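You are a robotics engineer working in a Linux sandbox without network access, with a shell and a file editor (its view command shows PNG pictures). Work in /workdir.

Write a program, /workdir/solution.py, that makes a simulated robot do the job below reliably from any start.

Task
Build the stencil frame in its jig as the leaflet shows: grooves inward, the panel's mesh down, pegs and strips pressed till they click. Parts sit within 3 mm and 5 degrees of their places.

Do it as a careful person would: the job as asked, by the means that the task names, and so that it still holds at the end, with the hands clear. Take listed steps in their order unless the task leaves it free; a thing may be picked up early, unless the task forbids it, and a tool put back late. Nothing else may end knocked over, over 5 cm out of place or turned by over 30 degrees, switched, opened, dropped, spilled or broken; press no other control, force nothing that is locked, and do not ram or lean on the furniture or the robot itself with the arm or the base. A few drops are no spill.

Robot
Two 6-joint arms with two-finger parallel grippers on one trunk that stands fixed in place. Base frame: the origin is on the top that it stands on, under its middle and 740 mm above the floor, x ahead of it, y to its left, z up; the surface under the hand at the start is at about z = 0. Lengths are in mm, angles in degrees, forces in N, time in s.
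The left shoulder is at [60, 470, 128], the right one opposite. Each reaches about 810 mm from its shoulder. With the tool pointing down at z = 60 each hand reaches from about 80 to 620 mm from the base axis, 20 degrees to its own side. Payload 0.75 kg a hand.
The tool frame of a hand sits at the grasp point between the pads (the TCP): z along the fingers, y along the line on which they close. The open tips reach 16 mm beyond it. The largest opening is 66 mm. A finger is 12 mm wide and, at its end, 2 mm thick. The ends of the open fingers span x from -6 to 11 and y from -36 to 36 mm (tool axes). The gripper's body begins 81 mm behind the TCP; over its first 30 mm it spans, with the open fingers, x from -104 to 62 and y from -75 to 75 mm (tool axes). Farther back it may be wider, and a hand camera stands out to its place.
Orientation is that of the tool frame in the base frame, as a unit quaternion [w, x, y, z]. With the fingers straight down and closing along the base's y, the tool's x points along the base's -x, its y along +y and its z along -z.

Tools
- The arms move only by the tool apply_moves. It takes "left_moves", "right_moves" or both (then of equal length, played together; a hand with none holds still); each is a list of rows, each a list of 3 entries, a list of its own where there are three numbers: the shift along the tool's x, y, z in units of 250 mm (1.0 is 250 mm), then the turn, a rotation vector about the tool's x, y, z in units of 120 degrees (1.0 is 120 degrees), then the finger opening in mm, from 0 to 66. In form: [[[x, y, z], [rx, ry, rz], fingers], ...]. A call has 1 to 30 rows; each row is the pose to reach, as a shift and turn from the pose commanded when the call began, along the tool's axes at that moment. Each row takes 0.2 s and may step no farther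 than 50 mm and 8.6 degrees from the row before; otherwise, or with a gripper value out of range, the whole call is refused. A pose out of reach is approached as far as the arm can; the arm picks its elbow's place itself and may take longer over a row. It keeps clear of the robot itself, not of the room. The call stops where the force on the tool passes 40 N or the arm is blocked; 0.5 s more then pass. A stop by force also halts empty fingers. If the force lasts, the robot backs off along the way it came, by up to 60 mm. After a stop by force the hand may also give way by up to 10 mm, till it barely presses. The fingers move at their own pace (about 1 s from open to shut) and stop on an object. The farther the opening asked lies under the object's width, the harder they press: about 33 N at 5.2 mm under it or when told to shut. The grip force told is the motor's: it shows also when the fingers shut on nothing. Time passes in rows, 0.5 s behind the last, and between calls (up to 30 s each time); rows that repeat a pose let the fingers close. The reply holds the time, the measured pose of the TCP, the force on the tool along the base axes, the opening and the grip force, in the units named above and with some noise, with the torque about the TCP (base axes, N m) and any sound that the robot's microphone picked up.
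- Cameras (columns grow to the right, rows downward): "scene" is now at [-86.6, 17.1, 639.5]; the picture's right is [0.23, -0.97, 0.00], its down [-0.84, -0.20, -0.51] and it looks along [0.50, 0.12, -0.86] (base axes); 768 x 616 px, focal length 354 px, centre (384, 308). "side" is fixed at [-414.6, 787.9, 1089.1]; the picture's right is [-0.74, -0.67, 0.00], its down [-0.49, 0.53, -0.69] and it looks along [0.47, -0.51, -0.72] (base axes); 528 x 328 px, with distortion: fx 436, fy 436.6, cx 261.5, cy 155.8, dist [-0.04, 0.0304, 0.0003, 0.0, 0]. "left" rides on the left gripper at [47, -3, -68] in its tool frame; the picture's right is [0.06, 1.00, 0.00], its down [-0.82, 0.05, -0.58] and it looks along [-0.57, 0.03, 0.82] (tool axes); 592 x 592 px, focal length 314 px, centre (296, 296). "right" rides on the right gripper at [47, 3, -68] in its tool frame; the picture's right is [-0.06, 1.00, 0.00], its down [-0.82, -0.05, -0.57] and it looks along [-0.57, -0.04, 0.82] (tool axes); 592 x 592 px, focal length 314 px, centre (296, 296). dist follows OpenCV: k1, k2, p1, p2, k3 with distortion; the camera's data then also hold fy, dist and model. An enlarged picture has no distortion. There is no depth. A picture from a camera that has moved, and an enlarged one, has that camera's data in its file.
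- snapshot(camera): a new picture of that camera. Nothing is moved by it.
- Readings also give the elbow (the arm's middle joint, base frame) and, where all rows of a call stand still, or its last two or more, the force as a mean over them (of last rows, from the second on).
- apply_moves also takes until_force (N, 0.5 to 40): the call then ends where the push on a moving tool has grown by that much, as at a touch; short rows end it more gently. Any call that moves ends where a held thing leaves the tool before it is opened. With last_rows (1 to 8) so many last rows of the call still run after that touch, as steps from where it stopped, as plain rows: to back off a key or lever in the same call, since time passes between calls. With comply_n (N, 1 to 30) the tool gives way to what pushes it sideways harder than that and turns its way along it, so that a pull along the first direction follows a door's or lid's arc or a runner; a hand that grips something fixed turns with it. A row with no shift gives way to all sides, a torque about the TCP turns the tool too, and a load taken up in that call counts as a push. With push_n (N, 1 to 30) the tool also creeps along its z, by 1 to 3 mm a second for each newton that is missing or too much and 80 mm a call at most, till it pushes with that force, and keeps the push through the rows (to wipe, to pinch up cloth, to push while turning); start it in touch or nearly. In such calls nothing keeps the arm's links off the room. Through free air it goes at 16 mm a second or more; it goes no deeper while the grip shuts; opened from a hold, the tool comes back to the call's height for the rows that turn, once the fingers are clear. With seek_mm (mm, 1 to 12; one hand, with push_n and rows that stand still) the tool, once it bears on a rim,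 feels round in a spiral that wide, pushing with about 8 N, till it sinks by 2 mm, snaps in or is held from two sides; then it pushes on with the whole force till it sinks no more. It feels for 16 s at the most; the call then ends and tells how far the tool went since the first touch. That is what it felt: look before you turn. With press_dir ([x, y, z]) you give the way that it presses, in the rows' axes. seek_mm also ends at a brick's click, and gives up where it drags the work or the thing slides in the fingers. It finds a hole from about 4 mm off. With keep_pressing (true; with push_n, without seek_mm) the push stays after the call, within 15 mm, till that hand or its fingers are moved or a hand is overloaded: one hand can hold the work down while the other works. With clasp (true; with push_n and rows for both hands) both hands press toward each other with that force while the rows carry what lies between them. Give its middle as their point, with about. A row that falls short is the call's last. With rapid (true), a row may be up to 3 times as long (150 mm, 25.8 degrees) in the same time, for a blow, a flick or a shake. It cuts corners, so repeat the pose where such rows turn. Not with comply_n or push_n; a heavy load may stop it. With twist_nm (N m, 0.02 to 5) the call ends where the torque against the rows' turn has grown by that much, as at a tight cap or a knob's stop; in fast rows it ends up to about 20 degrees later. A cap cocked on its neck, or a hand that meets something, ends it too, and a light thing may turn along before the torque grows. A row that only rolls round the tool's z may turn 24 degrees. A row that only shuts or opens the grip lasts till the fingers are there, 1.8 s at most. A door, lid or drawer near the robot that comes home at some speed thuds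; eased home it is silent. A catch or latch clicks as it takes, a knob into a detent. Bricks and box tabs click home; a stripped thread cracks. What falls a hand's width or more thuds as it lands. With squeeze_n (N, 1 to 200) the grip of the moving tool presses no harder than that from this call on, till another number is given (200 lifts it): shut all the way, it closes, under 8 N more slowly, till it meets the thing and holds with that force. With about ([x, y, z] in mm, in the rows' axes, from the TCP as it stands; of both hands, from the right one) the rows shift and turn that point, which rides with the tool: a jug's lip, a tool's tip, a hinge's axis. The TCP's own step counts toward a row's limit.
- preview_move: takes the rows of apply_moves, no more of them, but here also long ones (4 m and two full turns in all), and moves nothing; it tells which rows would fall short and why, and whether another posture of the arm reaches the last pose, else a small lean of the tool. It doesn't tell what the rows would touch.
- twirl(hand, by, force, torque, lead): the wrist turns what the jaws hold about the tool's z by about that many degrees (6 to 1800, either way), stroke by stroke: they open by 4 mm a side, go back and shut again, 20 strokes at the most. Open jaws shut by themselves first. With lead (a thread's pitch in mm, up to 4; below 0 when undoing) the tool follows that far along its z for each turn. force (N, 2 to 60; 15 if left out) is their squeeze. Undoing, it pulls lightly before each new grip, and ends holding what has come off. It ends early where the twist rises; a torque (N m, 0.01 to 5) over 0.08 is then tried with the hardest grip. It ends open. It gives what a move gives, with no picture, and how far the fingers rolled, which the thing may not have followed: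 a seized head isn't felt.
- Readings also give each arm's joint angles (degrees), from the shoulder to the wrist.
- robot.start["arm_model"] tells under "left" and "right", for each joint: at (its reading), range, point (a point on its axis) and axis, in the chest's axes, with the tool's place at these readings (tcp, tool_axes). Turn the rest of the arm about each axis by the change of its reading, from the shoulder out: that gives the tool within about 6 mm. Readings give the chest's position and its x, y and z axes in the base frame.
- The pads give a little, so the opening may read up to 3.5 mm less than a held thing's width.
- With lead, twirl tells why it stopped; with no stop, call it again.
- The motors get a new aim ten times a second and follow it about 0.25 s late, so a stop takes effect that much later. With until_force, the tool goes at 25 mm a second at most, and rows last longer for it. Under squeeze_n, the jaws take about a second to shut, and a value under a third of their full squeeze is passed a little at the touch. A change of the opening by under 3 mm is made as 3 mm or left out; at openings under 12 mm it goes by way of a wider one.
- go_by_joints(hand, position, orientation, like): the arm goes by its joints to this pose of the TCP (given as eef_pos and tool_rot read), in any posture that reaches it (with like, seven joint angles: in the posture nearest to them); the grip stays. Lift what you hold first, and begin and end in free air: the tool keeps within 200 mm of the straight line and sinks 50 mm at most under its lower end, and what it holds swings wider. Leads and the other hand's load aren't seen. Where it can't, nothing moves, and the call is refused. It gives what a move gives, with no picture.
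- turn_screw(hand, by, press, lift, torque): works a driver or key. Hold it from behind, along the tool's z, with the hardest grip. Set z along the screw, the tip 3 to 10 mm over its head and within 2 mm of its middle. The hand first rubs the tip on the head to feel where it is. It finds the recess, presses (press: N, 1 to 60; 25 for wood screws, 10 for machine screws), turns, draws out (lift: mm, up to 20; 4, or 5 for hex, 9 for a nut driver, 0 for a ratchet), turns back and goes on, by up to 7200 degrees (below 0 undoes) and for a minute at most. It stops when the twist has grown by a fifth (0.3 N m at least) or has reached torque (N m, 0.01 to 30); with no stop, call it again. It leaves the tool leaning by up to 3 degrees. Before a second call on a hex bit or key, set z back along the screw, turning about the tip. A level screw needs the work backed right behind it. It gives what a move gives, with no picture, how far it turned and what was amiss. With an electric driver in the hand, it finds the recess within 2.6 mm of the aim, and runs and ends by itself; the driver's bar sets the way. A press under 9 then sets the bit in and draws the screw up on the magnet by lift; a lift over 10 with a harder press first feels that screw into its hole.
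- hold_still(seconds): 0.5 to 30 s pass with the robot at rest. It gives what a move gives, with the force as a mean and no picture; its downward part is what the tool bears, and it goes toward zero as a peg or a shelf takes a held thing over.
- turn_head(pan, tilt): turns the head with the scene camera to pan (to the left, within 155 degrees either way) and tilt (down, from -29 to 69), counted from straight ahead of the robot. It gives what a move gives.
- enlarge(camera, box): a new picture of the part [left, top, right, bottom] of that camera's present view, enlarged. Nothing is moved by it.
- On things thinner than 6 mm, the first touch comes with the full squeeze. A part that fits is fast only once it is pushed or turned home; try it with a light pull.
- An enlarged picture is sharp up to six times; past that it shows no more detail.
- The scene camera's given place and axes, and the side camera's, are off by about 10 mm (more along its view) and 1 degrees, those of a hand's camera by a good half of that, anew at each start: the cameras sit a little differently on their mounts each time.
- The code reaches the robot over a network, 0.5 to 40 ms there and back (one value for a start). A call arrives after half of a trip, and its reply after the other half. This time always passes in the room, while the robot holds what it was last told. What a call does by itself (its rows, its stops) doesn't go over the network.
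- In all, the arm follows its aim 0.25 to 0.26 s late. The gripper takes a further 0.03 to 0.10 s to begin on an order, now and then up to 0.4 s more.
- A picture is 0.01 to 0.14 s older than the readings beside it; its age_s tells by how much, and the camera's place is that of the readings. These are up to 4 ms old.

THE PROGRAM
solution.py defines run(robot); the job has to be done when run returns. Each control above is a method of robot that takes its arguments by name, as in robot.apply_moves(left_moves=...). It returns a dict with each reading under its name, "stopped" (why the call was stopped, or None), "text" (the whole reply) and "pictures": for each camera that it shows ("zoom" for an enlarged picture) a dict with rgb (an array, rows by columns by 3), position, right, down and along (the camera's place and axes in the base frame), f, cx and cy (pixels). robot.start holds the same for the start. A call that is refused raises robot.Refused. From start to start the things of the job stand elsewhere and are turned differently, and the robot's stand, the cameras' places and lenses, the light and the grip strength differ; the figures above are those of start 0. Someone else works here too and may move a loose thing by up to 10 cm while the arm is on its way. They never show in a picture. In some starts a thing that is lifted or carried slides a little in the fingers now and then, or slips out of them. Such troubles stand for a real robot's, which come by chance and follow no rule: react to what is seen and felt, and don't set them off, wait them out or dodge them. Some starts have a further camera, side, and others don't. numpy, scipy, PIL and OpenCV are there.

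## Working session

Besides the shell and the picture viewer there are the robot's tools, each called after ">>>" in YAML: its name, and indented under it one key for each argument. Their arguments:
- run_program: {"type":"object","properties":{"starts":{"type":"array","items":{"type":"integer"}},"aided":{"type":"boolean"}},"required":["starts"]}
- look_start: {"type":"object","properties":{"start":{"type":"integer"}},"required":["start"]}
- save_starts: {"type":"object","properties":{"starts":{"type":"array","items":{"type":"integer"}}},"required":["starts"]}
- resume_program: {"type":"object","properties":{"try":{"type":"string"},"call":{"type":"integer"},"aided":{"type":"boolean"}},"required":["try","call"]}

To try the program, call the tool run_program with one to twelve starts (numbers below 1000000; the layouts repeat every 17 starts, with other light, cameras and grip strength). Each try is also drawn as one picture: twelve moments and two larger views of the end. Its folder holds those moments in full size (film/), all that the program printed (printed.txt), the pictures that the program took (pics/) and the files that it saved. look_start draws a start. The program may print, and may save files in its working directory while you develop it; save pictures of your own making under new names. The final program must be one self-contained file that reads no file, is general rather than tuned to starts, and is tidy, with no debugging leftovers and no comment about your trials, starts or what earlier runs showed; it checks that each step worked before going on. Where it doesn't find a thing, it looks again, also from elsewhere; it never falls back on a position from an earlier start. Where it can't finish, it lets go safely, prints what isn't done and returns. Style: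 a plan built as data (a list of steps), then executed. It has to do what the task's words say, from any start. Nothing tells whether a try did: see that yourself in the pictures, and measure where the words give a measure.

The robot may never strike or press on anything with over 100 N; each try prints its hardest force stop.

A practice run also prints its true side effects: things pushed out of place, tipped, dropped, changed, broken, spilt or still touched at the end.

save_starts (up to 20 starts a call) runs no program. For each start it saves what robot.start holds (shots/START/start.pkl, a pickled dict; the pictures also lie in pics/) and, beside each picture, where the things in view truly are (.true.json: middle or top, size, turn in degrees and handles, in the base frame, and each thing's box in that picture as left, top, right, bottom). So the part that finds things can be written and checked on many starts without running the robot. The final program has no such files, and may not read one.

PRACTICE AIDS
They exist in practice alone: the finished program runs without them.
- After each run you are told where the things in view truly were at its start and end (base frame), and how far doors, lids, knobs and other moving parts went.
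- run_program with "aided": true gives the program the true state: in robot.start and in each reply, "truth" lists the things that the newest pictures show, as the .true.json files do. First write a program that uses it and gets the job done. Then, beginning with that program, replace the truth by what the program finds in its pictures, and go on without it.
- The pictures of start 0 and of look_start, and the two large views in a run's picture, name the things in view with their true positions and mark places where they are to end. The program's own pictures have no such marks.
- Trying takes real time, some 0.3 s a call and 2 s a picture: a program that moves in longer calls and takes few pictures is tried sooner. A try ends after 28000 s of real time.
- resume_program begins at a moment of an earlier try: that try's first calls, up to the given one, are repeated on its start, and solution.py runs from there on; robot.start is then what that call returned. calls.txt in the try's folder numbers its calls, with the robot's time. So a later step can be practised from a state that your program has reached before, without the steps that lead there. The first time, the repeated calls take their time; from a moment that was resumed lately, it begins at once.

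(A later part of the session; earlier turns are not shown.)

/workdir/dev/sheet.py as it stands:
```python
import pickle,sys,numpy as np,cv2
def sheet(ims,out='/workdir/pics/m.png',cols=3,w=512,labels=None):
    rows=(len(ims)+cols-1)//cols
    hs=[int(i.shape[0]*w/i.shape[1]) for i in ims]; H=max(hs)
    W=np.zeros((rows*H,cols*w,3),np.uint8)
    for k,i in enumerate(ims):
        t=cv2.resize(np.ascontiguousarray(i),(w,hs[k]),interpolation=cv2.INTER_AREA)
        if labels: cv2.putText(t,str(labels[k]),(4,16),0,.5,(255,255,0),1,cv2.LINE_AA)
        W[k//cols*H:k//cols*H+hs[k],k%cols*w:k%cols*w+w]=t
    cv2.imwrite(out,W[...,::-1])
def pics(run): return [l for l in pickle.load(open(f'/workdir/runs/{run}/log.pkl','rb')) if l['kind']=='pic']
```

```bash
cd /workdir; cat src/i_find* src/l_cell* exp/e1.py exp/log.py dev/load.py dev/build.py
```

```text
# ---------------------------------------------------------------- finding the parts

KIT = {'long bar': 2, 'short bar': 2, 'peg': 4, 'panel': 1, 'strip': 6}
RESTING = {'long bar': [rot_x(a) for a in (0, 90, 180, 270)],       # the ways in which a part can lie
           'short bar': [rot_x(a) for a in (0, 90, 180, 270)],
           'panel': [np.eye(3)],
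           'strip': [rot_x(a) for a in (0, 40, -40, 90, -90, 180)],
           'peg': [rot_y(a) for a in (92, 73, 106, 0, 180)]}
SURE = {'long bar': 0.5, 'short bar': 0.5, 'panel': 0.4, 'strip': 0.3, 'peg': 0.25}     # least score of a true find
SMALL = ('peg', 'strip')


class Part:
    """A part of the kit, with the views that show it where it is now."""

    def __init__(self, kind, at, views=(), score=0.0, edges=0):
        self.kind, self.shape, self.pose = kind, SHAPES[kind], at
        self.views, self.score, self.edges = list(views), score, edges
        self.place = None

    @property
    def body(self):
        return self.shape, self.pose

    def overlaps(self, other):
        inside = other.shape.distance(carry(inverse(other.pose) @ self.pose, self.shape.skin(5))) < 1
        return inside.mean() > 0.3 or norm(self.pose[:3, 3] - other.pose[:3, 3]) < 9


def around(point, bodies, reach):
    return [(shape, at) for shape, at in bodies if shape.distance(carry(inverse(at), [point]))[0] < reach]


def fit_pose(shape, guess, views, bodies, reach, sigma=(10, 10, 10, 8, 8, 15), ground=None):
    """The pose of a shape that fits the views best, and its traces. With a ground, it is brought to rest on that."""
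    near = around(guess[:3, 3], bodies, shape.radius + 40)
    backs = [inverse(view.camera) for view in views]
    hiding = [[(s, back @ at, 0.5) for s, at in near] + view.hiding for view, back in zip(views, backs)]
    way = unit(guess[:3, 3] - views[-1].camera[:3, 3])

    def fitted(start, span, slack):
        x, _, traces = solve(lambda x: [(v, shape, b @ nudged(start, x), h) for v, b, h in zip(views, backs, hiding)],
                             sigma, span, prior=lambda x: np.array([x[:3] @ way / slack]))
        return nudged(start, x), traces

    if ground is None:
        return fitted(guess, reach, math.inf)
    at, traces = fitted(ground.dropped(shape, guess, way), reach, 2.0)
    landed = ground.dropped(shape, at, way, 15)
    return fitted(landed, 1.0, 1.0) if norm(landed - at) > 0.8 else (at, traces)


def outline_mask(view, shape, at, low, size):
    """The pixels that a shape covers in a window of a view."""
    mask = np.zeros(size[::-1], np.uint8)
    seen = inverse(view.camera) @ at
    for solid in shape.solids:
        local = carry(seen, solid.corners)
        if local[:, 2].max() > 5:
            pixels = np.clip(view.project(local) - low, -8000, 8000)
            cv2.fillConvexPoly(mask, cv2.convexHull((pixels * 8).round().astype(np.int32)), 1, shift=3)
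    return mask > 0


class Patch:
    """The evidence for a small part in a window of a view, less what other things explain or may hide."""

    def __init__(self, view, kind, point, radius, bodies):
        self.view, self.shape = view, SHAPES[kind]
        middle, half = view.pixels(point), radius * view.f / norm(point - view.camera[:3, 3]) * 1.3
        self.low, self.size = (middle - half).astype(int), np.array([int(2 * half)] * 2)
        move = np.c_[np.eye(2), -self.low]
        self.map = cv2.warpAffine(view.evidence(self.shape.colour), move, tuple(self.size.tolist()), flags=cv2.INTER_NEAREST)
        for shape, at in around(point, bodies, radius + 40) + [(s, view.camera @ seen) for s, seen, _ in view.hiding]:
            mask = outline_mask(view, shape, at, self.low, self.size)
            if shape.colour in (self.shape.colour, None):
                self.map[cv2.dilate(mask.astype(np.uint8), disc(5)) > 0] = 0
            else:
                self.map[mask & (self.map < 0)] *= 0.3

    def agreement(self, at):
        """From 0 to 1, how well the part's outline at a pose agrees with the evidence."""
        own = outline_mask(self.view, self.shape, at, self.low, self.size)
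        ring = cv2.dilate(own.astype(np.uint8), np.ones((self.size[0] // 12 | 1,) * 2, np.uint8)) > own
        wrong = np.maximum(-self.map[own], 0).sum() + np.maximum(self.map[ring], 0).sum()
        right = np.maximum(self.map[own], 0).sum()
        return (right + 10) / (right + wrong + 10)

    def best_place(self, at):
        """The evidence under the outline where it fits best, and the part's pose there."""
        own = outline_mask(self.view, self.shape, at, self.low, self.size).astype(np.uint8)
        x, y, w, h = cv2.boundingRect(own)
        if w * h == 0:
            return 0, at
        _, value, _, corner = cv2.minMaxLoc(cv2.matchTemplate(self.map, np.float32(own[y:y + h, x:x + w]), cv2.TM_CCORR))
        return value, pose(at[:3, :3], self.view.on_level(self.view.pixels(at[:3, 3]) + corner - (x, y), at[2, 3]))


def oddness(kind, at):
    """Degrees from the nearest way in which the part could lie on a level top."""
    if kind == 'peg':
        return min(abs(angle_between(at[2, :3], UP) - angle_between(lie[2], UP)) for lie in RESTING[kind])
    return min(angle_between(at[2, :3], lie[2]) for lie in RESTING[kind])


def rated(kind, guess, views, bodies, reach, ground=None, **how):
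    """The part that fits the views best near a guess, with a score from 0 to 1."""
    at, traces = fit_pose(SHAPES[kind], guess, views, bodies, reach, ground=ground, **how)
    counts = [t.count for t in traces]
    score = support(traces, 0.4) * min(1, sum(counts) / 35)
    if kind in SMALL and sum(counts):
        patches = [Patch(view, kind, at[:3, 3], SHAPES[kind].radius, bodies) for view, n in zip(views, counts) if n]
        score *= np.average([p.agreement(at) for p in patches], weights=[n for n in counts if n])
    return Part(kind, at, views, score, sum(t.expected for t in traces))


def long_axis(points):
    """Middle, direction in degrees, length and width of the narrowest box round some points on a level."""
    middle, (a, b), angle = cv2.minAreaRect(points[:, :2].astype(np.float32))
    return np.r_[middle, points[0, 2]], angle + (0 if a > b else 90), max(a, b), min(a, b)


def outline_guesses(view, kind, point, bodies):
    """For each way of lying, the poses near a point at which a small part's outline covers its colour best."""
    shape = SHAPES[kind]
    patch = Patch(view, kind, point, 1.6 * shape.radius, bodies)
    guesses, yaws = [], range(0, 360, 15) if kind == 'peg' else range(0, 180, 6)
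    for lie in RESTING[kind]:
        tried = [patch.best_place(pose(rot_z(yaw) @ lie, point)) for yaw in (yaws if kind != 'peg' or abs(lie[2, 2]) < 0.9 else [0])]
        tried.sort(key=lambda t: -t[0])
        if kind == 'strip':
            yaw = math.degrees(math.atan2(tried[0][1][1, 0], tried[0][1][0, 0]))
            yaws = yaw + np.arange(-9, 10, 3)
        guesses += [tried[0]] + [t for t in tried if kind == 'peg' and t[1][:3, 2] @ tried[0][1][:3, 2] < 0.8][:1]
    most = max(value for value, _ in guesses)
    return [at for value, at in guesses if value > max(0.5 * most, 15 * view.scale ** 2)]


def small_guesses(view, kind, free, bodies):
    mask = ((view.evidence(SHAPES[kind].colour) > 0.5) & free).astype(np.uint8)
    mask = cv2.morphologyEx(mask, cv2.MORPH_CLOSE, disc(4 * view.scale))
    for patch in blobs(mask, SHAPES[kind].radius ** 2 / 10 * view.scale ** 2):
        points = view.on_level(patch, 15)
        if np.ptp(points, axis=0).max() < 6 * SHAPES[kind].radius and on_table(points.mean(0)) and np.ptp(points, axis=0)[:2].min() > 4:
            yield outline_guesses(view, kind, points.mean(0), bodies)


def panel_guesses(view, kind, free, bodies):
    mask = cv2.morphologyEx(((view.evidence('pink') > 0) & free).astype(np.uint8), cv2.MORPH_CLOSE, disc(4 * view.scale))
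    for patch in blobs(mask, 5000 * view.scale ** 2):
        middle, yaw, _, _ = long_axis(view.on_level(patch[::5], 27))
        yield [pose(rot_z(yaw), middle) @ pose(at=(x, y, -8)) for x in (-6, 0, 6) for y in (-6, 0, 6)]


def bar_guesses(view, kind, free, bodies):
    red = view.image[..., 0]
    mask = (red < 0.75 * cv2.morphologyEx(red, cv2.MORPH_CLOSE, disc(10 * view.scale))) & (view.evidence('wood') > 0) & free
    for patch in blobs(mask, 120 * view.scale ** 2):
        middle, yaw, length, width = long_axis(view.on_level(patch, 25))
        if 50 < length < 72 and width < 11:
            yield [pose(rot_z(yaw + flip), middle) @ pose(at=(x, -SLOT_Y, -10))
                   for flip in (0, 180) for x in ((-45, 45) if kind == 'long bar' else (0,))]


GUESSES = {'long bar': bar_guesses, 'short bar': bar_guesses, 'panel': panel_guesses, 'strip': small_guesses, 'peg': small_guesses}


def on_table(point):
    return abs(point[0]) < 760 and -335 < point[1] < 375


def best_of(kind, guesses, views, bodies, ground):
    """The best fit that any of some guesses leads to; fits that could lie so by themselves come first."""
    fits = [rated(kind, guess, views, bodies, 2.5 if kind in SMALL else 6, ground) for guess in guesses]
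    return max(fits, key=lambda p: p.score * p.edges ** 0.3 * (1 - 0.3 * ramp(oddness(kind, p.pose), 4, 20)),
               default=Part(kind, ORIGIN))


def search(view, kinds, known, ground, scenery):
    """Parts of some kinds that a view shows besides the known ones."""
    found = []

    def lacking(kind):
        return sum(p.kind == kind for p in known + found) < KIT[kind]

    for _ in range(3):
        bodies, before, fits = scenery + [p.body for p in known + found], len(found), []
        for kind in filter(lacking, kinds):
            taken = [outline_mask(view, s, at, 0, view.size) for s, at in bodies if s.colour in (SHAPES[kind].colour, None)]
            free = cv2.erode(np.uint8(~np.any(taken, axis=0)), disc(4 * view.scale)) > 0
            fits += [best_of(kind, guesses, [view], bodies, ground) for guesses in GUESSES[kind](view, kind, free, bodies)]
        for part in sorted(fits, key=lambda p: -p.score):
            if part.score > SURE[part.kind] and lacking(part.kind) and not any(part.overlaps(p) for p in known + found):
                found.append(part)
        if len(found) == before:
            break
    return found
# ---------------------------------------------------------------- the robot and what it knows

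class Cell:
    """Both hands, the head camera and all that is known about the table."""

    def __init__(self, robot):
        self.robot = robot
        self.hands = [Hand(robot, name) for name in ('left', 'right')]
        self.parts = []
        self.head = None            # the head camera's pose in the jig's frame

    def other(self, hand):
        return self.hands[hand is self.hands[0]]

    # -- what is where

    def loose(self, kind=None):
        return [p for p in self.parts if p.place is None and kind in (None, p.kind) and all(p is not h.held for h in self.hands)]

    def lying(self, but=None):
        return [p for p in self.parts if p is not but and all(p is not h.held for h in self.hands)]

    def bodies(self, but=None):
        return self.scenery + [p.body for p in self.lying(but)]

    def room(self, but=None):
        return Room(self.fixed.plus(p.body for p in self.lying(but)))

    # -- getting about

    @staticmethod
    def parked(hand):
        return hand.nominal.joints(pose(rot_z(15 * hand.side) @ DOWN, (311, 537 * hand.side, 300)))

    def travel(self, hand, goal, bodies=None):
        """Takes a hand to a posture, clear of the table, the other hand and its load."""
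        other = self.other(hand)
        if bodies is None:
            bodies = other.gripper() + ([(other.held.shape, other.tool @ inverse(other.grip))] if other.held else [])
        detours = [hand.nominal.joints(pose(rot_z(-50 * hand.side) @ DOWN, (280, 230 * hand.side, 280))), self.parked(hand)]
        for _ in range(3):
            if not hand.sure:
                hand.anchor(hand.q - hand.trail(hand.q, 0))
            rows = route(hand, goal, self.room(), bodies, detours)
            if rows is None:
                break
            if hand.follow(rows) and np.abs(hand.q - goal).max() < 4:
                return
            hand.sure = False
        raise Trouble(f'the {hand.name} arm found no clear way')

    def park(self, hand):
        if np.abs(hand.q - self.parked(hand)).max() > 4:
            self.travel(hand, self.parked(hand))

    # -- looking over the table

    def head_picture(self, pixels):
        """An enlarged picture of the part of the head camera's view that holds some pixels."""
        (left, top), (right, bottom) = np.clip([pixels.min(0), pixels.max(0)], 0, self.head_size)
        columns, rows = math.ceil((right - left) / 200), math.ceil((bottom - top) / 160)
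        width = min(max((right - left) / columns, (bottom - top) / rows * 1.25), self.head_size[0] / columns)
        xs = np.linspace(left, max(right - width, 0), columns).clip(0, self.head_size[0] - width - 2)
        ys = np.linspace(top, max(bottom - width * 0.8, 0), rows).clip(0, self.head_size[1] - width * 0.8 - 2)
        return stitched([self.robot.enlarge(camera='scene', box=[int(x), int(y), int(x) + int(width) + 2, int(y) + int(width * 0.8) + 2])
                         ['pictures']['zoom'] for y in ys for x in xs])

    def set_up(self):
        """Parks the arms, finds the jig and measures how each arm and its camera are really built."""
        for hand in self.hands:
            hand.anchor(self.parked(hand))
        for pan, tilt in ((0, 52), (0, 44), (20, 52), (-20, 52)):
            self.robot.turn_head(pan=pan, tilt=tilt)
            whole = View(self.robot.snapshot(camera='scene')['pictures']['scene'])
            self.head_size = whole.size
            self.table_pixels = whole.pixels([(x, y, 20) for x, y in ((40, 430), (200, 660), (750, 660)) for y in (y, -y)])
            picture = self.head_picture(self.table_pixels)
            station = find_station(picture)
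            if station:
                break
        else:
            raise Trouble('the jig is not to be seen')
        base, camera = station
        self.head_tint = colour_cast([View(picture, camera)])
        self.head = fit_camera(View(picture, camera, tint=self.head_tint), [], 1.5)[0]
        self.scenery = [(shape, ORIGIN) for shape in (CORNERS, RACKS, JIG, BACKDROP)] + [(PEDESTALS, base)]
        self.fixed = Terrain().plus([(BOARD, ORIGIN), (POLE, base)] + self.scenery)
        self.ground = Terrain().plus((shape, ORIGIN) for shape in STATION).grown(-3)
        self.survey(picture)
        for hand in self.hands:
            hand.arm = Arm(hand.side, base)
        for hand in self.hands:
            self.calibrate(hand)

    def survey(self, picture=None):
        """Looks over the whole table: keeps the parts that are still there and seeks the others."""
        if picture is None:
            for hand in self.hands:
                self.park(hand)
            picture = self.head_picture(self.table_pixels)
        view = View(picture, self.head, tint=self.head_tint)
        for part in self.loose():
            again = rated(part.kind, part.pose, [view], self.bodies(part), 2, self.ground)
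            if again.score < SURE[part.kind] or norm(gap(again.pose, part.pose)[:3]) > 6:
                self.parts.remove(part)
        for kinds in (('long bar', 'short bar', 'panel'), ('strip',), ('peg',)):
            self.parts += search(view, kinds, self.parts, self.ground, self.scenery)

    # -- calibration

    def calibration_postures(self, hand, count):
        """Postures, as unlike each other as can be, from which the camera sees the jig; the first from afar."""
        rng, room = np.random.default_rng(1), self.room()
        marks = np.array([(0, 0, 30), (-hand.side * 110, 70, 30), (-hand.side * 110, -70, 30), (hand.side * 90, 0, 30)])
        reach = rng.uniform(190, 340, 1500)
        tools = np.array([pose(turn(np.r_[rng.normal(0, 24, 2), 0]) @ rot_z(rng.uniform(0, 360)) @ DOWN) for _ in reach])
        cameras = tools @ hand.arm.mount
        tools = shifted(tools, rng.choice(marks, len(reach)) - cameras[:, :3, 3] - cameras[:, :3, 2] * reach[:, None])
        postures = hand.arm.joints(tools)
        good = np.flatnonzero((joint_room(postures) > 8) & (cameras[:, 2, 2] < -0.6))
        good = good[(room.for_fingers(tools[good], WIDE, 45) > 55) & (room.for_arm(hand.arm, postures[good]) > 70)
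                    & (room.wider(45).clearance(carry(tools[good], PALM_SKIN)) > 40)]
        postures, spread = postures[good], np.array([20, 20, 30, 35, 25, 70])
        chosen = [postures[np.argmax(reach[good] - 400 * cameras[good, 2, 2])]]
        while len(chosen) < count:
            chosen.append(postures[norm((postures[:, None] - chosen) / spread, axis=2).min(1).argmax()])
        ordered = [chosen.pop(0)]
        while chosen:
            ordered.append(chosen.pop(np.abs(chosen - ordered[-1]).max(1).argmin()))
        return ordered

    def sight(self, hand, view, reach):
        """Adds what a view shows of the station to the hand's calibration, and corrects the view by it."""
        camera, covariance, traces = fit_camera(view, [p.body for p in self.lying()], reach)
        good = support(traces) > 0.4 and sum(t.count for t in traces) > 40
        if good:
            hand.sightings.append((hand.q, camera, covariance))
            hand.arm = calibrated(hand.arm, hand.sightings)[0]
        view.camera = hand.tool @ hand.arm.mount
        return good

    def calibrate(self, hand):
        views = []
        for q in self.calibration_postures(hand, 9):
            self.travel(hand, q)
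            view = hand.picture()
            view.camera = aimed(view) if len(views) < 4 else view.camera
            if self.sight(hand, view, 8 if len(views) < 5 else 4):
                views.append(view)
        if len(views) < 5:
            raise Trouble(f'the {hand.name} camera cannot make out the jig')
        hand.tint = colour_cast(views)
        self.park(hand)
def run(robot):
    c = Cell(robot); c.set_up()
    say([(p.kind, p.pose[:3, 3].round(), round(p.score, 2)) for p in c.parts])
    for h in c.hands:
        arm, w = calibrated(h.arm, h.sightings); say(h.name, arm.errors, w, h.tint)
        for i, s in enumerate(h.sightings):
            a = calibrated(arm, h.sightings[:i] + h.sightings[i + 1:])[0]
            say('  ', s[0].round(), gap(arm.tool(s[0]) @ arm.mount, s[1]), 'loo', gap(a.tool(s[0]), arm.tool(s[0]))[:3], np.sqrt(s[2].diagonal())[:3])
    h = c.hands[1]; h.set_fingers(0)
    for lean in ((0, 0), (0, 45), (0, -45), (0, 60), (25, 0)):
        for yaw in (90, 45, 135, 0, 180, 225, -45, -90):
            M = pose(rot_z(yaw) @ DOWN @ turn((lean[0], lean[1], 0)))
            M = shifted(M, (90, -20, 23 + 25) - M[:3, :3] @ (3.5, 0, 16)); q = h.arm.joints(M)
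            if joint_room(q) > 5 and c.room().for_arm(h.arm, np.array([h.arm.joints(shifted(M, (0, 0, -25)))]))[0] > 8: break
        else: continue
        c.travel(h, q); say('lean', lean, yaw)
        for z in (12, 9, 6, 4, 2, 0, -2, -4, -6, -9):
            h.follow([h.arm.joints(shifted(M, (0, 0, z - 25)))], 2)
            say('  ', z, carry(h.tool, (3.5, 0, 16)) - (90, -20, 23), h.reply['right_ft_force'], h.opening)
        h.slide(M)
    c.park(h)
run = _wrap(run)
import pickle as _pickle, time as _time, traceback as _traceback
np.set_printoptions(precision=2, suppress=True, linewidth=190)
_OUT = [None]
def say(*a):
    if _OUT[0] is None: _OUT[0] = open('out.txt', 'w')
    print(*[round(float(x), 2) if isinstance(x, (float, np.floating)) else x for x in a], file=_OUT[0], flush=True)
class _Logged:
    def __init__(s, r):
        s.r = r; s.start = r.start; s.Refused = r.Refused; s.n = 0; s.f = open('calls.pkl', 'wb'); s.clock = 0; s.put('start', {}, r.start)
    def put(s, name, kw, rep):
        if isinstance(rep, dict):
            s.clock = rep.get('clock', s.clock)
            rep = dict(rep, pictures={k: dict(p, rgb=cv2.imencode('.png', p['rgb'])[1] if name == 'start' else None) for k, p in (rep.get('pictures') or {}).items()})
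        _pickle.dump((name, kw, rep), s.f); s.f.flush()
    def __getattr__(s, name):
        def call(**kw):
            try: rep = getattr(s.r, name)(**kw)
            except s.Refused as e: s.put(name, kw, str(e)); say('REFUSED', name, e); raise
            s.n += 1; s.put(name, kw, rep)
            if rep.get('stopped'): say('  STOP', s.n, rep['stopped'])
            for l in rep['text'].split('\n'):
                if l.split(':')[0] not in rep and l.strip() and name not in ('snapshot', 'enlarge'): say('  TEXT', s.n, l[:200])
            for k in rep:
                if 'sound' in k and rep[k]: say('  SOUND', s.n, k, rep[k])
            return rep
        return call
ROBOT = [None]
def _wrap(f):
    def run(robot):
        ROBOT[0] = r = _Logged(robot); t = _time.time()
        try: f(r)
        except BaseException: say(_traceback.format_exc())
        say('END calls', r.n, 'clock', r.clock, 'wall', _time.time() - t, 'cpu', _time.process_time())
    return run
import glob,pickle,sys,time,json,os
_G=globals()
for _f in sorted(glob.glob('/workdir/src/*.py')): exec(compile(open(_f).read(),_f,'exec'),_G)
from sheet import sheet,pics
np.set_printoptions(precision=2,suppress=True,linewidth=170)
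def draw(traces,k=1,gamma=.7,spread=.3):
    v=traces[0].view; im=(255*(v.rgb/255.)**gamma).astype(np.uint8)
    im=cv2.resize(im,None,fx=k,fy=k,interpolation=cv2.INTER_CUBIC)
    for t in traces:
        if not t.count or t.view is not v: continue
        s=t.match(np.zeros(t.count),spread)[2]
        for p,q in zip(t.pixel,s): cv2.circle(im,tuple((((p+.5)*k-.5)*16).round().astype(int).tolist()),20,(0,255,0) if q>.3 else (255,0,0),-1,cv2.LINE_AA,4)
    return im
def loadpic(f):
    d=json.load(open(f[:-4]+'.json')); d['rgb']=cv2.imread(f)[...,::-1].copy(); return d
def scene_tiles(s):
    return [loadpic(f) for f in sorted(glob.glob(f'/workdir/runs/0{"09" if s<12 else "10"}_start{s}/pics/*_zoom.png'))]
def truth(s):
    T={}
    for f in glob.glob(f'/workdir/shots/{s}/pics/*.true.json'):
        for t in json.load(open(f))['things']: T[t['name'],tuple(t['centre'])]=t
    return list(T.values())
Y0={s:80 for s in range(17)}; Y0.update({3:30,4:30,5:180,13:180,6:-120,15:-120,16:-120,14:-20})
KIND={'long frame bar':'long bar','short frame bar':'short bar','stencil panel':'panel','corner peg':'peg','locking strip':'strip'}
def true_base(s): return inverse(pose(rot_z(-90),[370,Y0[s%17],0]))
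import glob,sys
extra=sys.argv[1:]
head=open('/workdir/src/0_head.py').read()
body=[open(f).read().strip('\n') for f in sorted(glob.glob('/workdir/src/*.py'))[1:]]
txt=head.strip('\n')+'\n\n\n'+'\n\n\n'.join(body)+'\n'
for e in extra: txt+='\n\n'+open(e).read()
open('/workdir/solution.py','w').write(txt); print(len(txt.splitlines()),'lines')
```

>>> run_program:
  starts: [2,5,6]

```text
start 2: the program ran to its end; ended at 120 s after 64 calls; force stops 0; side effects: frame jig is still touched; picture: runs/016_start2/film.png
truly, at the start (base frame, mm): long frame bar middle [235.0, 380.0, 19.0], turned -90.0 degrees; short frame bar middle [448.0, -215.0, 19.0], turned -90.0 degrees; long frame bar middle [299.0, 380.0, 19.0], turned -90.0 degrees; short frame bar middle [598.0, -252.0, 10.0], turned -123.0 degrees; stencil panel middle [440.0, 380.0, 19.0], turned -90.0 degrees; corner peg middle [210.0, -134.0, 18.0], turned -85.0 degrees; corner peg middle [205.0, -340.0, 18.0], turned 59.0 degrees; corner peg middle [393.0, -101.0, 18.0], turned -49.0 degrees; corner peg middle [262.0, -234.0, 18.0], turned -77.0 degrees; locking strip middle [159.0, -167.0, 9.0], turned -62.0 degrees; locking strip middle [293.0, -391.0, 9.0], turned 7.0 degrees; locking strip middle [342.0, -155.0, 21.0], turned -90.0 degrees; locking strip middle [366.0, -228.0, 17.0], turned 7.0 degrees; locking strip middle [170.0, -252.0, 9.0], turned 130.0 degrees; locking strip middle [432.0, -396.0, 9.0], turned 12.0 degrees; frame jig middle [370.0, 80.0, 21.0], turned -90.0 degrees
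truly, at the end (base frame, mm): long frame bar middle [235.0, 380.0, 19.0], turned -90.0 degrees; short frame bar middle [448.0, -215.0, 19.0], turned -90.0 degrees; long frame bar middle [299.0, 380.0, 19.0], turned -90.0 degrees; short frame bar middle [598.0, -252.0, 10.0], turned -123.0 degrees; stencil panel middle [440.0, 380.0, 19.0], turned -90.0 degrees; corner peg middle [211.0, -134.0, 18.0], turned -7.0 degrees; corner peg middle [204.0, -339.0, 18.0], turned 136.0 degrees; corner peg middle [392.0, -101.0, 18.0], turned -126.0 degrees; corner peg middle [261.0, -234.0, 18.0], turned -154.0 degrees; locking strip middle [159.0, -167.0, 9.0], turned -62.0 degrees; locking strip middle [293.0, -391.0, 9.0], turned 7.0 degrees; locking strip middle [342.0, -155.0, 21.0], turned -90.0 degrees; locking strip middle [366.0, -228.0, 17.0], turned 7.0 degrees; locking strip middle [170.0, -252.0, 9.0], turned 130.0 degrees; locking strip middle [432.0, -396.0, 9.0], turned 12.0 degrees; frame parts board middle [370.0, 80.0, 12.0], turned -90.0 degrees

start 5: the program ran to its end; ended at 114 s after 63 calls; force stops 0; side effects: frame jig is still touched; picture: runs/016_start5/film.png
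truly, at the start (base frame, mm): long frame bar middle [213.0, 467.0, 19.0], turned -88.0 degrees; short frame bar middle [448.0, -115.0, 19.0], turned -90.0 degrees; long frame bar middle [299.0, 480.0, 19.0], turned -90.0 degrees; short frame bar middle [561.0, -187.0, 10.0], turned -90.0 degrees; stencil panel middle [492.0, 511.0, 19.0], turned 161.0 degrees; corner peg middle [164.0, 13.0, 9.0], turned 167.0 degrees; corner peg middle [382.0, -235.0, 18.0], turned -40.0 degrees; corner peg middle [395.0, -115.0, 18.0], turned 83.0 degrees; corner peg middle [160.0, -237.0, 8.0], turned 64.0 degrees; locking strip middle [295.0, -55.0, 21.0], turned -90.0 degrees; locking strip middle [168.0, -102.0, 9.0], turned -31.0 degrees; locking strip middle [342.0, -55.0, 21.0], turned -90.0 degrees; locking strip middle [342.0, -175.0, 21.0], turned -90.0 degrees; locking strip middle [389.0, -55.0, 21.0], turned -90.0 degrees; locking strip middle [281.0, -249.0, 18.0], turned -133.0 degrees; frame jig middle [370.0, 180.0, 21.0], turned -90.0 degrees
truly, at the end (base frame, mm): long frame bar middle [213.0, 467.0, 19.0], turned -88.0 degrees; short frame bar middle [448.0, -115.0, 19.0], turned -90.0 degrees; long frame bar middle [299.0, 480.0, 19.0], turned -90.0 degrees; short frame bar middle [561.0, -187.0, 10.0], turned -90.0 degrees; stencil panel middle [492.0, 511.0, 19.0], turned 161.0 degrees; corner peg middle [164.0, 13.0, 9.0], turned 167.0 degrees; corner peg middle [381.0, -236.0, 18.0], turned -117.0 degrees; corner peg middle [394.0, -115.0, 18.0], turned 160.0 degrees; corner peg middle [160.0, -237.0, 8.0], turned 64.0 degrees; locking strip middle [295.0, -55.0, 21.0], turned -90.0 degrees; locking strip middle [168.0, -102.0, 9.0], turned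 -31.0 degrees; locking strip middle [342.0, -55.0, 21.0], turned -90.0 degrees; locking strip middle [342.0, -175.0, 21.0], turned -90.0 degrees; locking strip middle [389.0, -55.0, 21.0], turned -90.0 degrees; locking strip middle [281.0, -249.0, 18.0], turned -133.0 degrees; frame parts board middle [370.0, 180.0, 12.0], turned -90.0 degrees

start 6: the program ran to its end; ended at 125 s after 77 calls; force stops 0; side effects: frame jig is still touched; picture: runs/016_start6/film.png
truly, at the start (base frame, mm): long frame bar middle [102.0, 177.0, 10.0], turned -99.0 degrees; short frame bar middle [448.0, -415.0, 19.0], turned -90.0 degrees; long frame bar middle [299.0, 245.0, 19.0], turned 102.0 degrees; short frame bar middle [581.0, -426.0, 15.0], turned 140.0 degrees; stencil panel middle [503.0, 212.0, 19.0], turned -90.0 degrees; corner peg middle [144.0, -265.0, 8.0], turned -25.0 degrees; corner peg middle [210.0, -424.0, 18.0], turned 169.0 degrees; corner peg middle [326.0, -306.0, 18.0], turned -51.0 degrees; corner peg middle [194.0, -494.0, 15.0], turned -67.0 degrees; locking strip middle [138.0, -350.0, 9.0], turned -33.0 degrees; locking strip middle [200.0, -588.0, 9.0], turned -1.0 degrees; locking strip middle [275.0, -495.0, 17.0], turned -78.0 degrees; locking strip middle [275.0, -376.0, 17.0], turned -97.0 degrees; locking strip middle [389.0, -355.0, 21.0], turned -90.0 degrees; locking strip middle [327.0, -529.0, 17.0], turned 93.0 degrees; frame jig middle [370.0, -120.0, 21.0], turned -90.0 degrees
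truly, at the end (base frame, mm): long frame bar middle [102.0, 177.0, 10.0], turned -99.0 degrees; short frame bar middle [448.0, -415.0, 19.0], turned -90.0 degrees; long frame bar middle [299.0, 245.0, 19.0], turned 102.0 degrees; short frame bar middle [581.0, -426.0, 15.0], turned 140.0 degrees; stencil panel middle [503.0, 212.0, 19.0], turned -90.0 degrees; corner peg middle [144.0, -265.0, 8.0], turned -25.0 degrees; corner peg middle [210.0, -424.0, 18.0], turned 169.0 degrees; corner peg middle [326.0, -305.0, 18.0], turned -30.0 degrees; corner peg middle [194.0, -494.0, 15.0], turned -67.0 degrees; locking strip middle [138.0, -350.0, 9.0], turned -33.0 degrees; locking strip middle [200.0, -588.0, 9.0], turned -1.0 degrees; locking strip middle [275.0, -495.0, 17.0], turned -78.0 degrees; locking strip middle [275.0, -376.0, 17.0], turned -97.0 degrees; locking strip middle [389.0, -355.0, 21.0], turned -90.0 degrees; locking strip middle [327.0, -529.0, 17.0], turned 93.0 degrees; frame parts board middle [370.0, -120.0, 12.0], turned -90.0 degrees
```

```bash
cd /workdir; cat runs/016_start2/out.txt; tail -25 runs/016_start5/out.txt; tail -32 runs/016_start6/out.txt
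```

```text
[('long bar', array([-301., -135.,   18.]), 0.87), ('short bar', array([295.,  78.,  19.]), 0.82), ('panel', array([-300.,   70.,   18.]), 0.8), ('long bar', array([-301.,  -71.,   18.]), 0.79), ('short bar', array([333., 228.,  10.]), 0.77), ('strip', array([235., -28.,  20.]), np.float64(0.89)), ('strip', array([ 332., -200.,    9.]), np.float64(0.83)), ('strip', array([ 247., -211.,    8.]), np.float64(0.72)), ('strip', array([309.,  -4.,  16.]), np.float64(0.68)), ('strip', array([477.,  62.,   9.]), np.float64(0.68)), ('strip', array([471., -77.,   8.]), np.float64(0.66)), ('peg', array([181.,  23.,  18.]), np.float64(0.8)), ('peg', array([ 314., -108.,   18.]), np.float64(0.77)), ('peg', array([ 420., -165.,   18.]), np.float64(0.74)), ('peg', array([ 214., -161.,   18.]), np.float64(0.68))]
left [  0.11  -0.17  -0.19  -1.61  -2.01   3.05  11.89 -21.83   0.37  -0.16   0.07   0.44  -0.19   0.43   0.65   0.05  -0.01  -0.04  -0.05   0.02   0.08   4.52  -0.73  -3.77  -0.37   0.26   0.67] [0.91 0.91 0.84 0.95 0.91 0.91 0.81 0.92] [1.   1.   1.05]
   [-21.   1. 101. -30.  55. 151.] [-0.23 -0.59  0.29  0.07 -0.02  0.03] loo [-0.01 -0.22  0.02] [0.17 0.31 0.32]
   [-76.   6. 116.  70.  34. 140.] [ 0.41 -0.13 -0.22 -0.01  0.06  0.02] loo [ 0.06 -0.02 -0.21] [0.23 0.12 0.13]
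   [-63. -26. 115.  12.  91.  10.] [-0.36  0.02  1.29 -0.11  0.09 -0.02] loo [-0.48 -0.04 -0.05] [0.25 0.38 0.67]
   [-16.  23.  83. -55. 107. -77.] [ 0.06  0.44  0.04 -0.01  0.02 -0.02] loo [ 0.19  0.23 -0.34] [0.18 0.41 0.26]
   [ -78.   53.   26.   18.  100. -102.] [-0.03  0.14  0.14 -0.01 -0.04  0.06] loo [0.13 0.44 0.79] [0.16 0.12 0.21]
   [ -74.   17.   86.   17.   79. -156.] [-0.25 -0.48 -0.8   0.16  0.06 -0.03] loo [-0.02 -0.09  0.08] [0.44 0.25 0.46]
   [ -60.  -14.  127.    7.   34. -160.] [-0.16  0.62  0.36 -0.14 -0.03 -0.09] loo [0.   0.05 0.04] [0.45 0.22 0.24]
   [ -30.  -18.  131.  -76.   29. -110.] [ 0.5   0.13  0.44 -0.01  0.05  0.  ] loo [ 0.03 -0.02  0.18] [0.22 0.52 0.32]
right [ -0.05   0.06  -0.06   0.89   0.67   0.91  14.8  -11.91  -0.99   0.09   0.08  -0.21   0.48   0.19  -0.01  -0.02  -0.03  -0.     0.01   0.01   0.03  -2.1   -3.28  -0.45   0.16  -0.     0.28] [0.04 0.94 0.97 0.82 0.97 0.96 0.97 0.99] [0.95 1.   1.09]
   [ 79.  -3. 121. -18.  33. 101.] [-2.78  3.49 -6.21  0.64 -0.2  -0.28] loo [-0.09  0.04 -0.09] [0.23 0.17 0.32]
   [ 82.  39.  43. -12.  84.  70.] [ 0.39 -0.09 -0.4   0.01  0.11  0.03] loo [ 0.   -0.55  0.02] [0.67 0.21 0.34]
   [ 35.  48.  36.  21. 111. -25.] [ 0.01  0.19 -0.15 -0.04  0.    0.02] loo [ 0.13  0.21 -0.12] [0.11 0.13 0.16]
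   [ 65.  11.  88. -31.  50. -91.] [-0.25 -0.19  0.4   0.   -0.02 -0.11] loo [-0.01  0.01  0.06] [0.27 0.36 0.21]
   [  82.   48.   48.  -45.   99. -129.] [ 0.05  0.04  0.08 -0.02 -0.03  0.01] loo [ 0.19 -0.21  0.43] [0.17 0.18 0.22]
   [  29.   -8.  116.   32.   46. -144.] [ 0.03 -0.02 -0.21  0.02  0.06  0.02] loo [-0.01 -0.03 -0.07] [0.13 0.19 0.22]
   [  67.   -1.  131. -115.   38.  -46.] [-0.02 -0.19  0.1   0.03 -0.04  0.02] loo [-0.06 -0.04  0.04] [0.18 0.34 0.2 ]
   [ 46. -24. 145. 112.  23.  63.] [-0.01 -0.16 -0.13  0.03 -0.02  0.01] loo [ 0.13 -0.09 -0.07] [0.17 0.27 0.26]
lean (0, 0) 90
   12 [-2.78 -0.97 15.69] [6.8, 13.5, 3.1] 0.0
   9 [-1.43  0.37 10.17] [2.3, 4.3, 5.4] 0.0
   6 [-1.59 -0.18  8.73] [3.5, 6.2, 0.6] 0.0
   4 [-0.89  0.95  4.97] [1.5, 3.7, 4.2] 0.0
   2 [ 0.41 -0.39  1.11] [8.2, 13.3, 1.8] 0.0
   0 [0.62 0.48 0.99] [-9.9, -16.5, 0.0] 0.0
   -2 [-1.56  1.79  0.33] [3.1, 3.9, 4.5] 0.0
   -4 [-0.97  1.35  0.34] [0.0, -0.6, 6.6] 0.0
   -6 [-0.97  1.36  0.24] [7.7, 11.2, 16.5] 0.0
   -9 [-0.9   1.45 -0.15] [8.3, 12.8, 21.4] 0.0
REFUSED apply_moves row 1 steps farther than a row can; nothing moved
Traceback (most recent call last):
  File "solution.py", line 1368, in run
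    try: f(r)
         ~^^^
  File "solution.py", line 1393, in run
    h.slide(M)
    ~~~~~~~^^^
  File "solution.py", line 781, in slide
    return self.follow(path, rest)
           ~~~~~~~~~~~^^^^^^^^^^^^
  File "solution.py", line 765, in follow
    done = self.send(list(commands) + [commands[-1]] * rest)
  File "solution.py", line 752, in send
    self.read(self.robot.apply_moves(**{self.name + '_moves': rows}, **how))
              ~~~~~~~~~~~~~~~~~~~~~~^^^^^^^^^^^^^^^^^^^^^^^^^^^^^^^^^^^^^^^
  File "solution.py", line 1354, in call
    try: rep = getattr(s.r, name)(**kw)
               ~~~~~~~~~~~~~~~~~~^^^^^^
Refused: row 1 steps farther than a row can; nothing moved

END calls 63 clock 119.9 wall 162.56 cpu 13.0
  File "solution.py", line 1368, in run
    try: f(r)
         ~^^^
  File "solution.py", line 1393, in run
    h.slide(M)
    ~~~~~~~^^^
  File "solution.py", line 781, in slide
    return self.follow(path, rest)
           ~~~~~~~~~~~^^^^^^^^^^^^
  File "solution.py", line 765, in follow
    done = self.send(list(commands) + [commands[-1]] * rest)
  File "solution.py", line 752, in send
    self.read(self.robot.apply_moves(**{self.name + '_moves': rows}, **how))
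              ~~~~~~~~~~~~~~~~~~~~~~^^^^^^^^^^^^^^^^^^^^^^^^^^^^^^^^^^^^^^^
  File "solution.py", line 1354, in call
    try: rep = getattr(s.r, name)(**kw)
               ~~~~~~~~~~~~~~~~~~^^^^^^
           ~~~~~~~~~~~~^^
Refused: row 1 steps farther than a row can; nothing moved

END calls 62 clock 113.5 wall 166.88 cpu 12.81
   0 [-0.44 -0.23  3.61] [-6.4, -2.9, 12.4] 0.0
   -2 [-0.04  3.87  3.71] [0.2, 0.6, 16.7] 0.0
   -4 [-4.42  6.32  3.92] [-3.8, -8.8, 16.1] 0.0
   -6 [-3.23  6.65  3.73] [3.3, 8.4, 25.7] 0.0
   -9 [-3.21  7.3   3.74] [2.6, 8.3, 30.2] 0.0
REFUSED apply_moves row 1 steps farther than a row can; nothing moved
Traceback (most recent call last):
  File "solution.py", line 1368, in run
    try: f(r)
         ~^^^
  File "solution.py", line 1393, in run
    h.slide(M)
    ~~~~~~~^^^
  File "solution.py", line 781, in slide
    return self.follow(path, rest)
           ~~~~~~~~~~~^^^^^^^^^^^^
  File "solution.py", line 765, in follow
    done = self.send(list(commands) + [commands[-1]] * rest)
  File "solution.py", line 752, in send
    self.read(self.robot.apply_moves(**{self.name + '_moves': rows}, **how))
              ~~~~~~~~~~~~~~~~~~~~~~^^^^^^^^^^^^^^^^^^^^^^^^^^^^^^^^^^^^^^^
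  File "solution.py", line 1354, in call
    try: rep = getattr(s.r, name)(**kw)
               ~~~~~~~~~~~~~~~~~~^^^^^^
Refused: row 1 steps farther than a row can; nothing moved

END calls 76 clock 125.1 wall 185.52 cpu 13.38
```

```bash
cd /workdir; grep -v '^   \[' runs/016_start5/out.txt | head -20; grep -A12 '^lean' runs/016_start6/out.txt; grep -B1 -A9 '^right' runs/016_start6/out.txt;  grep -A9 '^right' runs/016_start5/out.txt
```

```text
[('short bar', array([295.,  78.,  18.]), 0.87), ('long bar', array([-288., -157.,   18.]), 0.84), ('long bar', array([-301.,  -70.,   18.]), 0.76), ('short bar', array([367., 191.,  10.]), 0.73), ('panel', array([-331.,  122.,   18.]), 0.71), ('strip', array([235., -75.,  20.]), np.float64(0.97)), ('strip', array([355., -28.,  20.]), np.float64(0.94)), ('strip', array([429., -89.,  17.]), np.float64(0.93)), ('strip', array([235., -28.,  19.]), np.float64(0.91)), ('strip', array([ 282., -202.,    7.]), np.float64(0.86)), ('strip', array([235.,  18.,  21.]), np.float64(0.94)), ('peg', array([ 418., -210.,    7.]), np.float64(0.8)), ('peg', array([415.,  12.,  18.]), np.float64(0.73)), ('peg', array([295.,  24.,  19.]), np.float64(0.69)), ('peg', array([ 167., -206.,    9.]), np.float64(0.67))]
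left [  0.4   -0.35  -0.04  -4.25  -4.19  -2.43  -3.9  -25.18   0.76  -0.16  -0.02   1.59   1.07  -0.34  -0.41  -0.04   0.01   0.02   0.03   0.    -0.07  -3.64   0.89   1.64   0.2   -0.07  -0.54] [0.83 0.75 0.91 0.79 0.29 0.91 0.73] [1. 1. 1.]
right [ 0.26  0.36 -0.54 -1.92  0.5   2.32 -1.93  3.43 -2.36  0.3  -0.26  1.06 -0.69 -0.26 -0.1   0.08  0.02 -0.05  0.01 -0.03  0.06  8.4   1.84 -4.59  0.02 -0.04  0.47] [0.77 0.93 0.87 0.41 0.84 0.37 0.73 0.93 0.54] [1.   1.   1.01]
lean (0, -45) 180
   12 [ 0.81 -0.54 11.27] [2.5, 2.9, 5.2] 0.0
   9 [ 0.15 -0.81  8.13] [-9.9, -12.4, 1.4] 0.0
   6 [-0.33 -1.71  5.11] [-4.8, -7.9, 2.5] 0.0
   4 [-0.27 -1.05  4.93] [0.0, 1.3, 0.0] 0.0
   2 [-1.19  1.07  4.08] [-9.6, -12.7, 2.9] 0.0
   0 [-1.68  0.92  4.04] [1.9, -0.3, 8.5] 0.0
   -2 [-1.75  1.25  4.07] [-0.1, -0.5, 9.9] 0.0
   -4 [-1.99  1.38  4.  ] [-2.2, -2.2, 13.3] 0.0
   -6 [-2.1   2.86  4.13] [0.9, -1.5, 11.1] 0.0
   -9 [-3.65  3.69  4.03] [-0.4, -0.9, 13.7] 0.0
REFUSED apply_moves row 1 steps farther than a row can; nothing moved
Traceback (most recent call last):
  File "solution.py", line 1368, in run
    try: f(r)
         ~^^^
  File "solution.py", line 1393, in run
lean (0, 0) 90
   12 [ 0.53 -0.64 10.57] [2.2, 0.7, 5.6] 0.0
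   9 [ 0.13 -1.41  8.4 ] [-6.5, -5.3, 2.6] 0.0
   6 [-0.95  0.1   6.62] [1.8, 1.1, 5.8] 0.0
   4 [-0.63 -0.89  3.51] [0.5, 0.4, 5.4] 0.0
   2 [-0.04 -0.06  1.44] [-9.4, -9.0, 0.2] 0.0
   0 [-0.55  0.51  1.36] [6.3, 5.3, 1.5] 0.0
   -2 [-1.33  0.57 -0.23] [-0.8, -0.1, 8.0] 0.0
   -4 [-1.33  0.59 -0.3 ] [5.2, 3.4, 16.7] 0.0
   -6 [-1.34  0.54 -0.29] [0.2, 1.3, 18.7] 0.0
   -9 [-1.25  0.55 -0.31] [2.0, 1.4, 29.1] 0.0
lean (0, -45) 45
   12 [ 0.98 -1.26  6.67] [1.3, 3.0, 4.3] 0.0
   9 [-0.4  -0.37  8.67] [2.3, 3.0, -5.9] 0.0
   6 [-2.03  0.64  4.38] [0.0, 2.6, 4.4] 0.0
   4 [-0.37 -0.26  3.69] [-0.5, 1.0, 3.3] 0.0
   2 [-0.44 -0.23  3.61] [-6.7, -8.0, 9.9] 0.0
   0 [-0.44 -0.23  3.61] [-6.4, -2.9, 12.4] 0.0
   -2 [-0.04  3.87  3.71] [0.2, 0.6, 16.7] 0.0
   -4 [-4.42  6.32  3.92] [-3.8, -8.8, 16.1] 0.0
   -6 [-3.23  6.65  3.73] [3.3, 8.4, 25.7] 0.0
   -9 [-3.21  7.3   3.74] [2.6, 8.3, 30.2] 0.0
REFUSED apply_moves row 1 steps farther than a row can; nothing moved
Traceback (most recent call last):
right [ 0.01 -0.12 -0.42  2.54 -1.36  0.78 -5.58  0.18 -0.53 -0.33  0.09  0.06  0.33 -0.13 -0.05  0.06  0.02  0.04  0.04 -0.06  0.02  5.9   1.52  4.3   0.24 -0.11  0.14] [0.82 0.87 0.71 0.87 0.92 0.91 0.86 0.91 0.45] [0.99 1.   1.04]
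   [  71.   25.   55.  -36.   81. -127.] [-0.17  1.26  0.56 -0.24 -0.05 -0.08] loo [0.08 0.07 0.13] [0.33 0.85 0.21]
   [  29.   43.   38.   29.   88. -154.] [ 0.13  0.33 -0.2  -0.07  0.   -0.09] loo [ 0.02  0.19 -0.27] [0.48 0.23 0.51]
   [   4.   -2.  101.   15.   84. -121.] [-0.2   0.22  0.06  0.14  0.05  0.06] loo [-0.21  0.16 -0.23] [0.15 0.25 0.18]
   [ 57. -43. 147. -43.  39. -92.] [ 0.2  -0.18 -0.56  0.02 -0.02  0.03] loo [ 0.13 -0.06 -0.43] [0.17 0.27 0.25]
   [ 83. -16. 111. -29. 105.  -1.] [-0.17 -0.07  0.26 -0.04 -0.07  0.01] loo [-0.1  -0.29  0.16] [0.27 0.26 0.33]
   [  9.  13. 104.  54.  89.  85.] [-0.34  0.02  0.01 -0.02 -0.05 -0.03] loo [-0.08 -0.13 -0.  ] [0.21 0.21 0.16]
   [ 23. -30. 136.  46.  45. 115.] [-0.03  0.08  0.12  0.02  0.02  0.09] loo [-0.09  0.05  0.11] [0.18 0.27 0.15]
   [ 72.  13.  95. -29.  56. 152.] [ 0.1   0.13  0.48 -0.05  0.04  0.01] loo [-0.08  0.04  0.43] [0.12 0.14 0.18]
   [ 24.  46.  30.  28. 108. 130.] [ 0.97 -0.59 -0.42  0.04 -0.02 -0.19] loo [ 0.44 -0.02 -0.06] [0.2  0.21 0.22]
right [ 0.26  0.36 -0.54 -1.92  0.5   2.32 -1.93  3.43 -2.36  0.3  -0.26  1.06 -0.69 -0.26 -0.1   0.08  0.02 -0.05  0.01 -0.03  0.06  8.4   1.84 -4.59  0.02 -0.04  0.47] [0.77 0.93 0.87 0.41 0.84 0.37 0.73 0.93 0.54] [1.   1.   1.01]
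   [ 66.  26.  58.   7.  63. 161.] [-0.   -0.08  0.14  0.13 -0.    0.07] loo [0.02 0.05 0.08] [0.27 0.33 0.14]
   [ 29.  37.  53.  60.  68. 123.] [ 0.06 -0.07  0.04 -0.06  0.03 -0.  ] loo [-0.15 -0.15  0.11] [0.22 0.36 0.3 ]
   [ 48.  55.  27.  47. 109.  47.] [-0.    0.   -0.2  -0.07 -0.04 -0.05] loo [ 0.36 -0.12  0.15] [0.19 0.34 0.18]
   [ 74.  16.  87. -15.  67.  -1.] [-0.01  0.08  0.16 -0.29  0.03 -0.22] loo [-0.05 -0.06 -0.37] [0.13 0.16 0.21]
   [ 59.  43.  27. -21. 100. -62.] [-0.28 -0.14  0.18  0.02  0.04  0.07] loo [-0.2   0.02 -0.02] [0.24 0.39 0.23]
   [  79.   22.   92.  -53.   34. -136.] [ 0.15 -0.21 -0.4   0.09  0.23 -0.27] loo [-0.15  0.34 -0.42] [0.21 0.16 0.19]
   [  62.   48.   42.   -3.   50. -138.] [-0.17  0.26 -0.2   0.04 -0.03  0.14] loo [-0.01  0.02 -0.05] [0.15 0.25 0.1 ]
   [ 46.  -1. 108.  47.  66.   9.] [-0.15 -0.05 -0.1   0.06 -0.08  0.02] loo [ 0.02  0.13 -0.14] [0.32 0.31 0.44]
   [61. 35. 77. 90. 29. 38.] [ 0.68 -0.39  0.31  0.2  -0.11  0.07] loo [-0.02  0.16 -0.45] [0.46 0.76 0.4 ]
```

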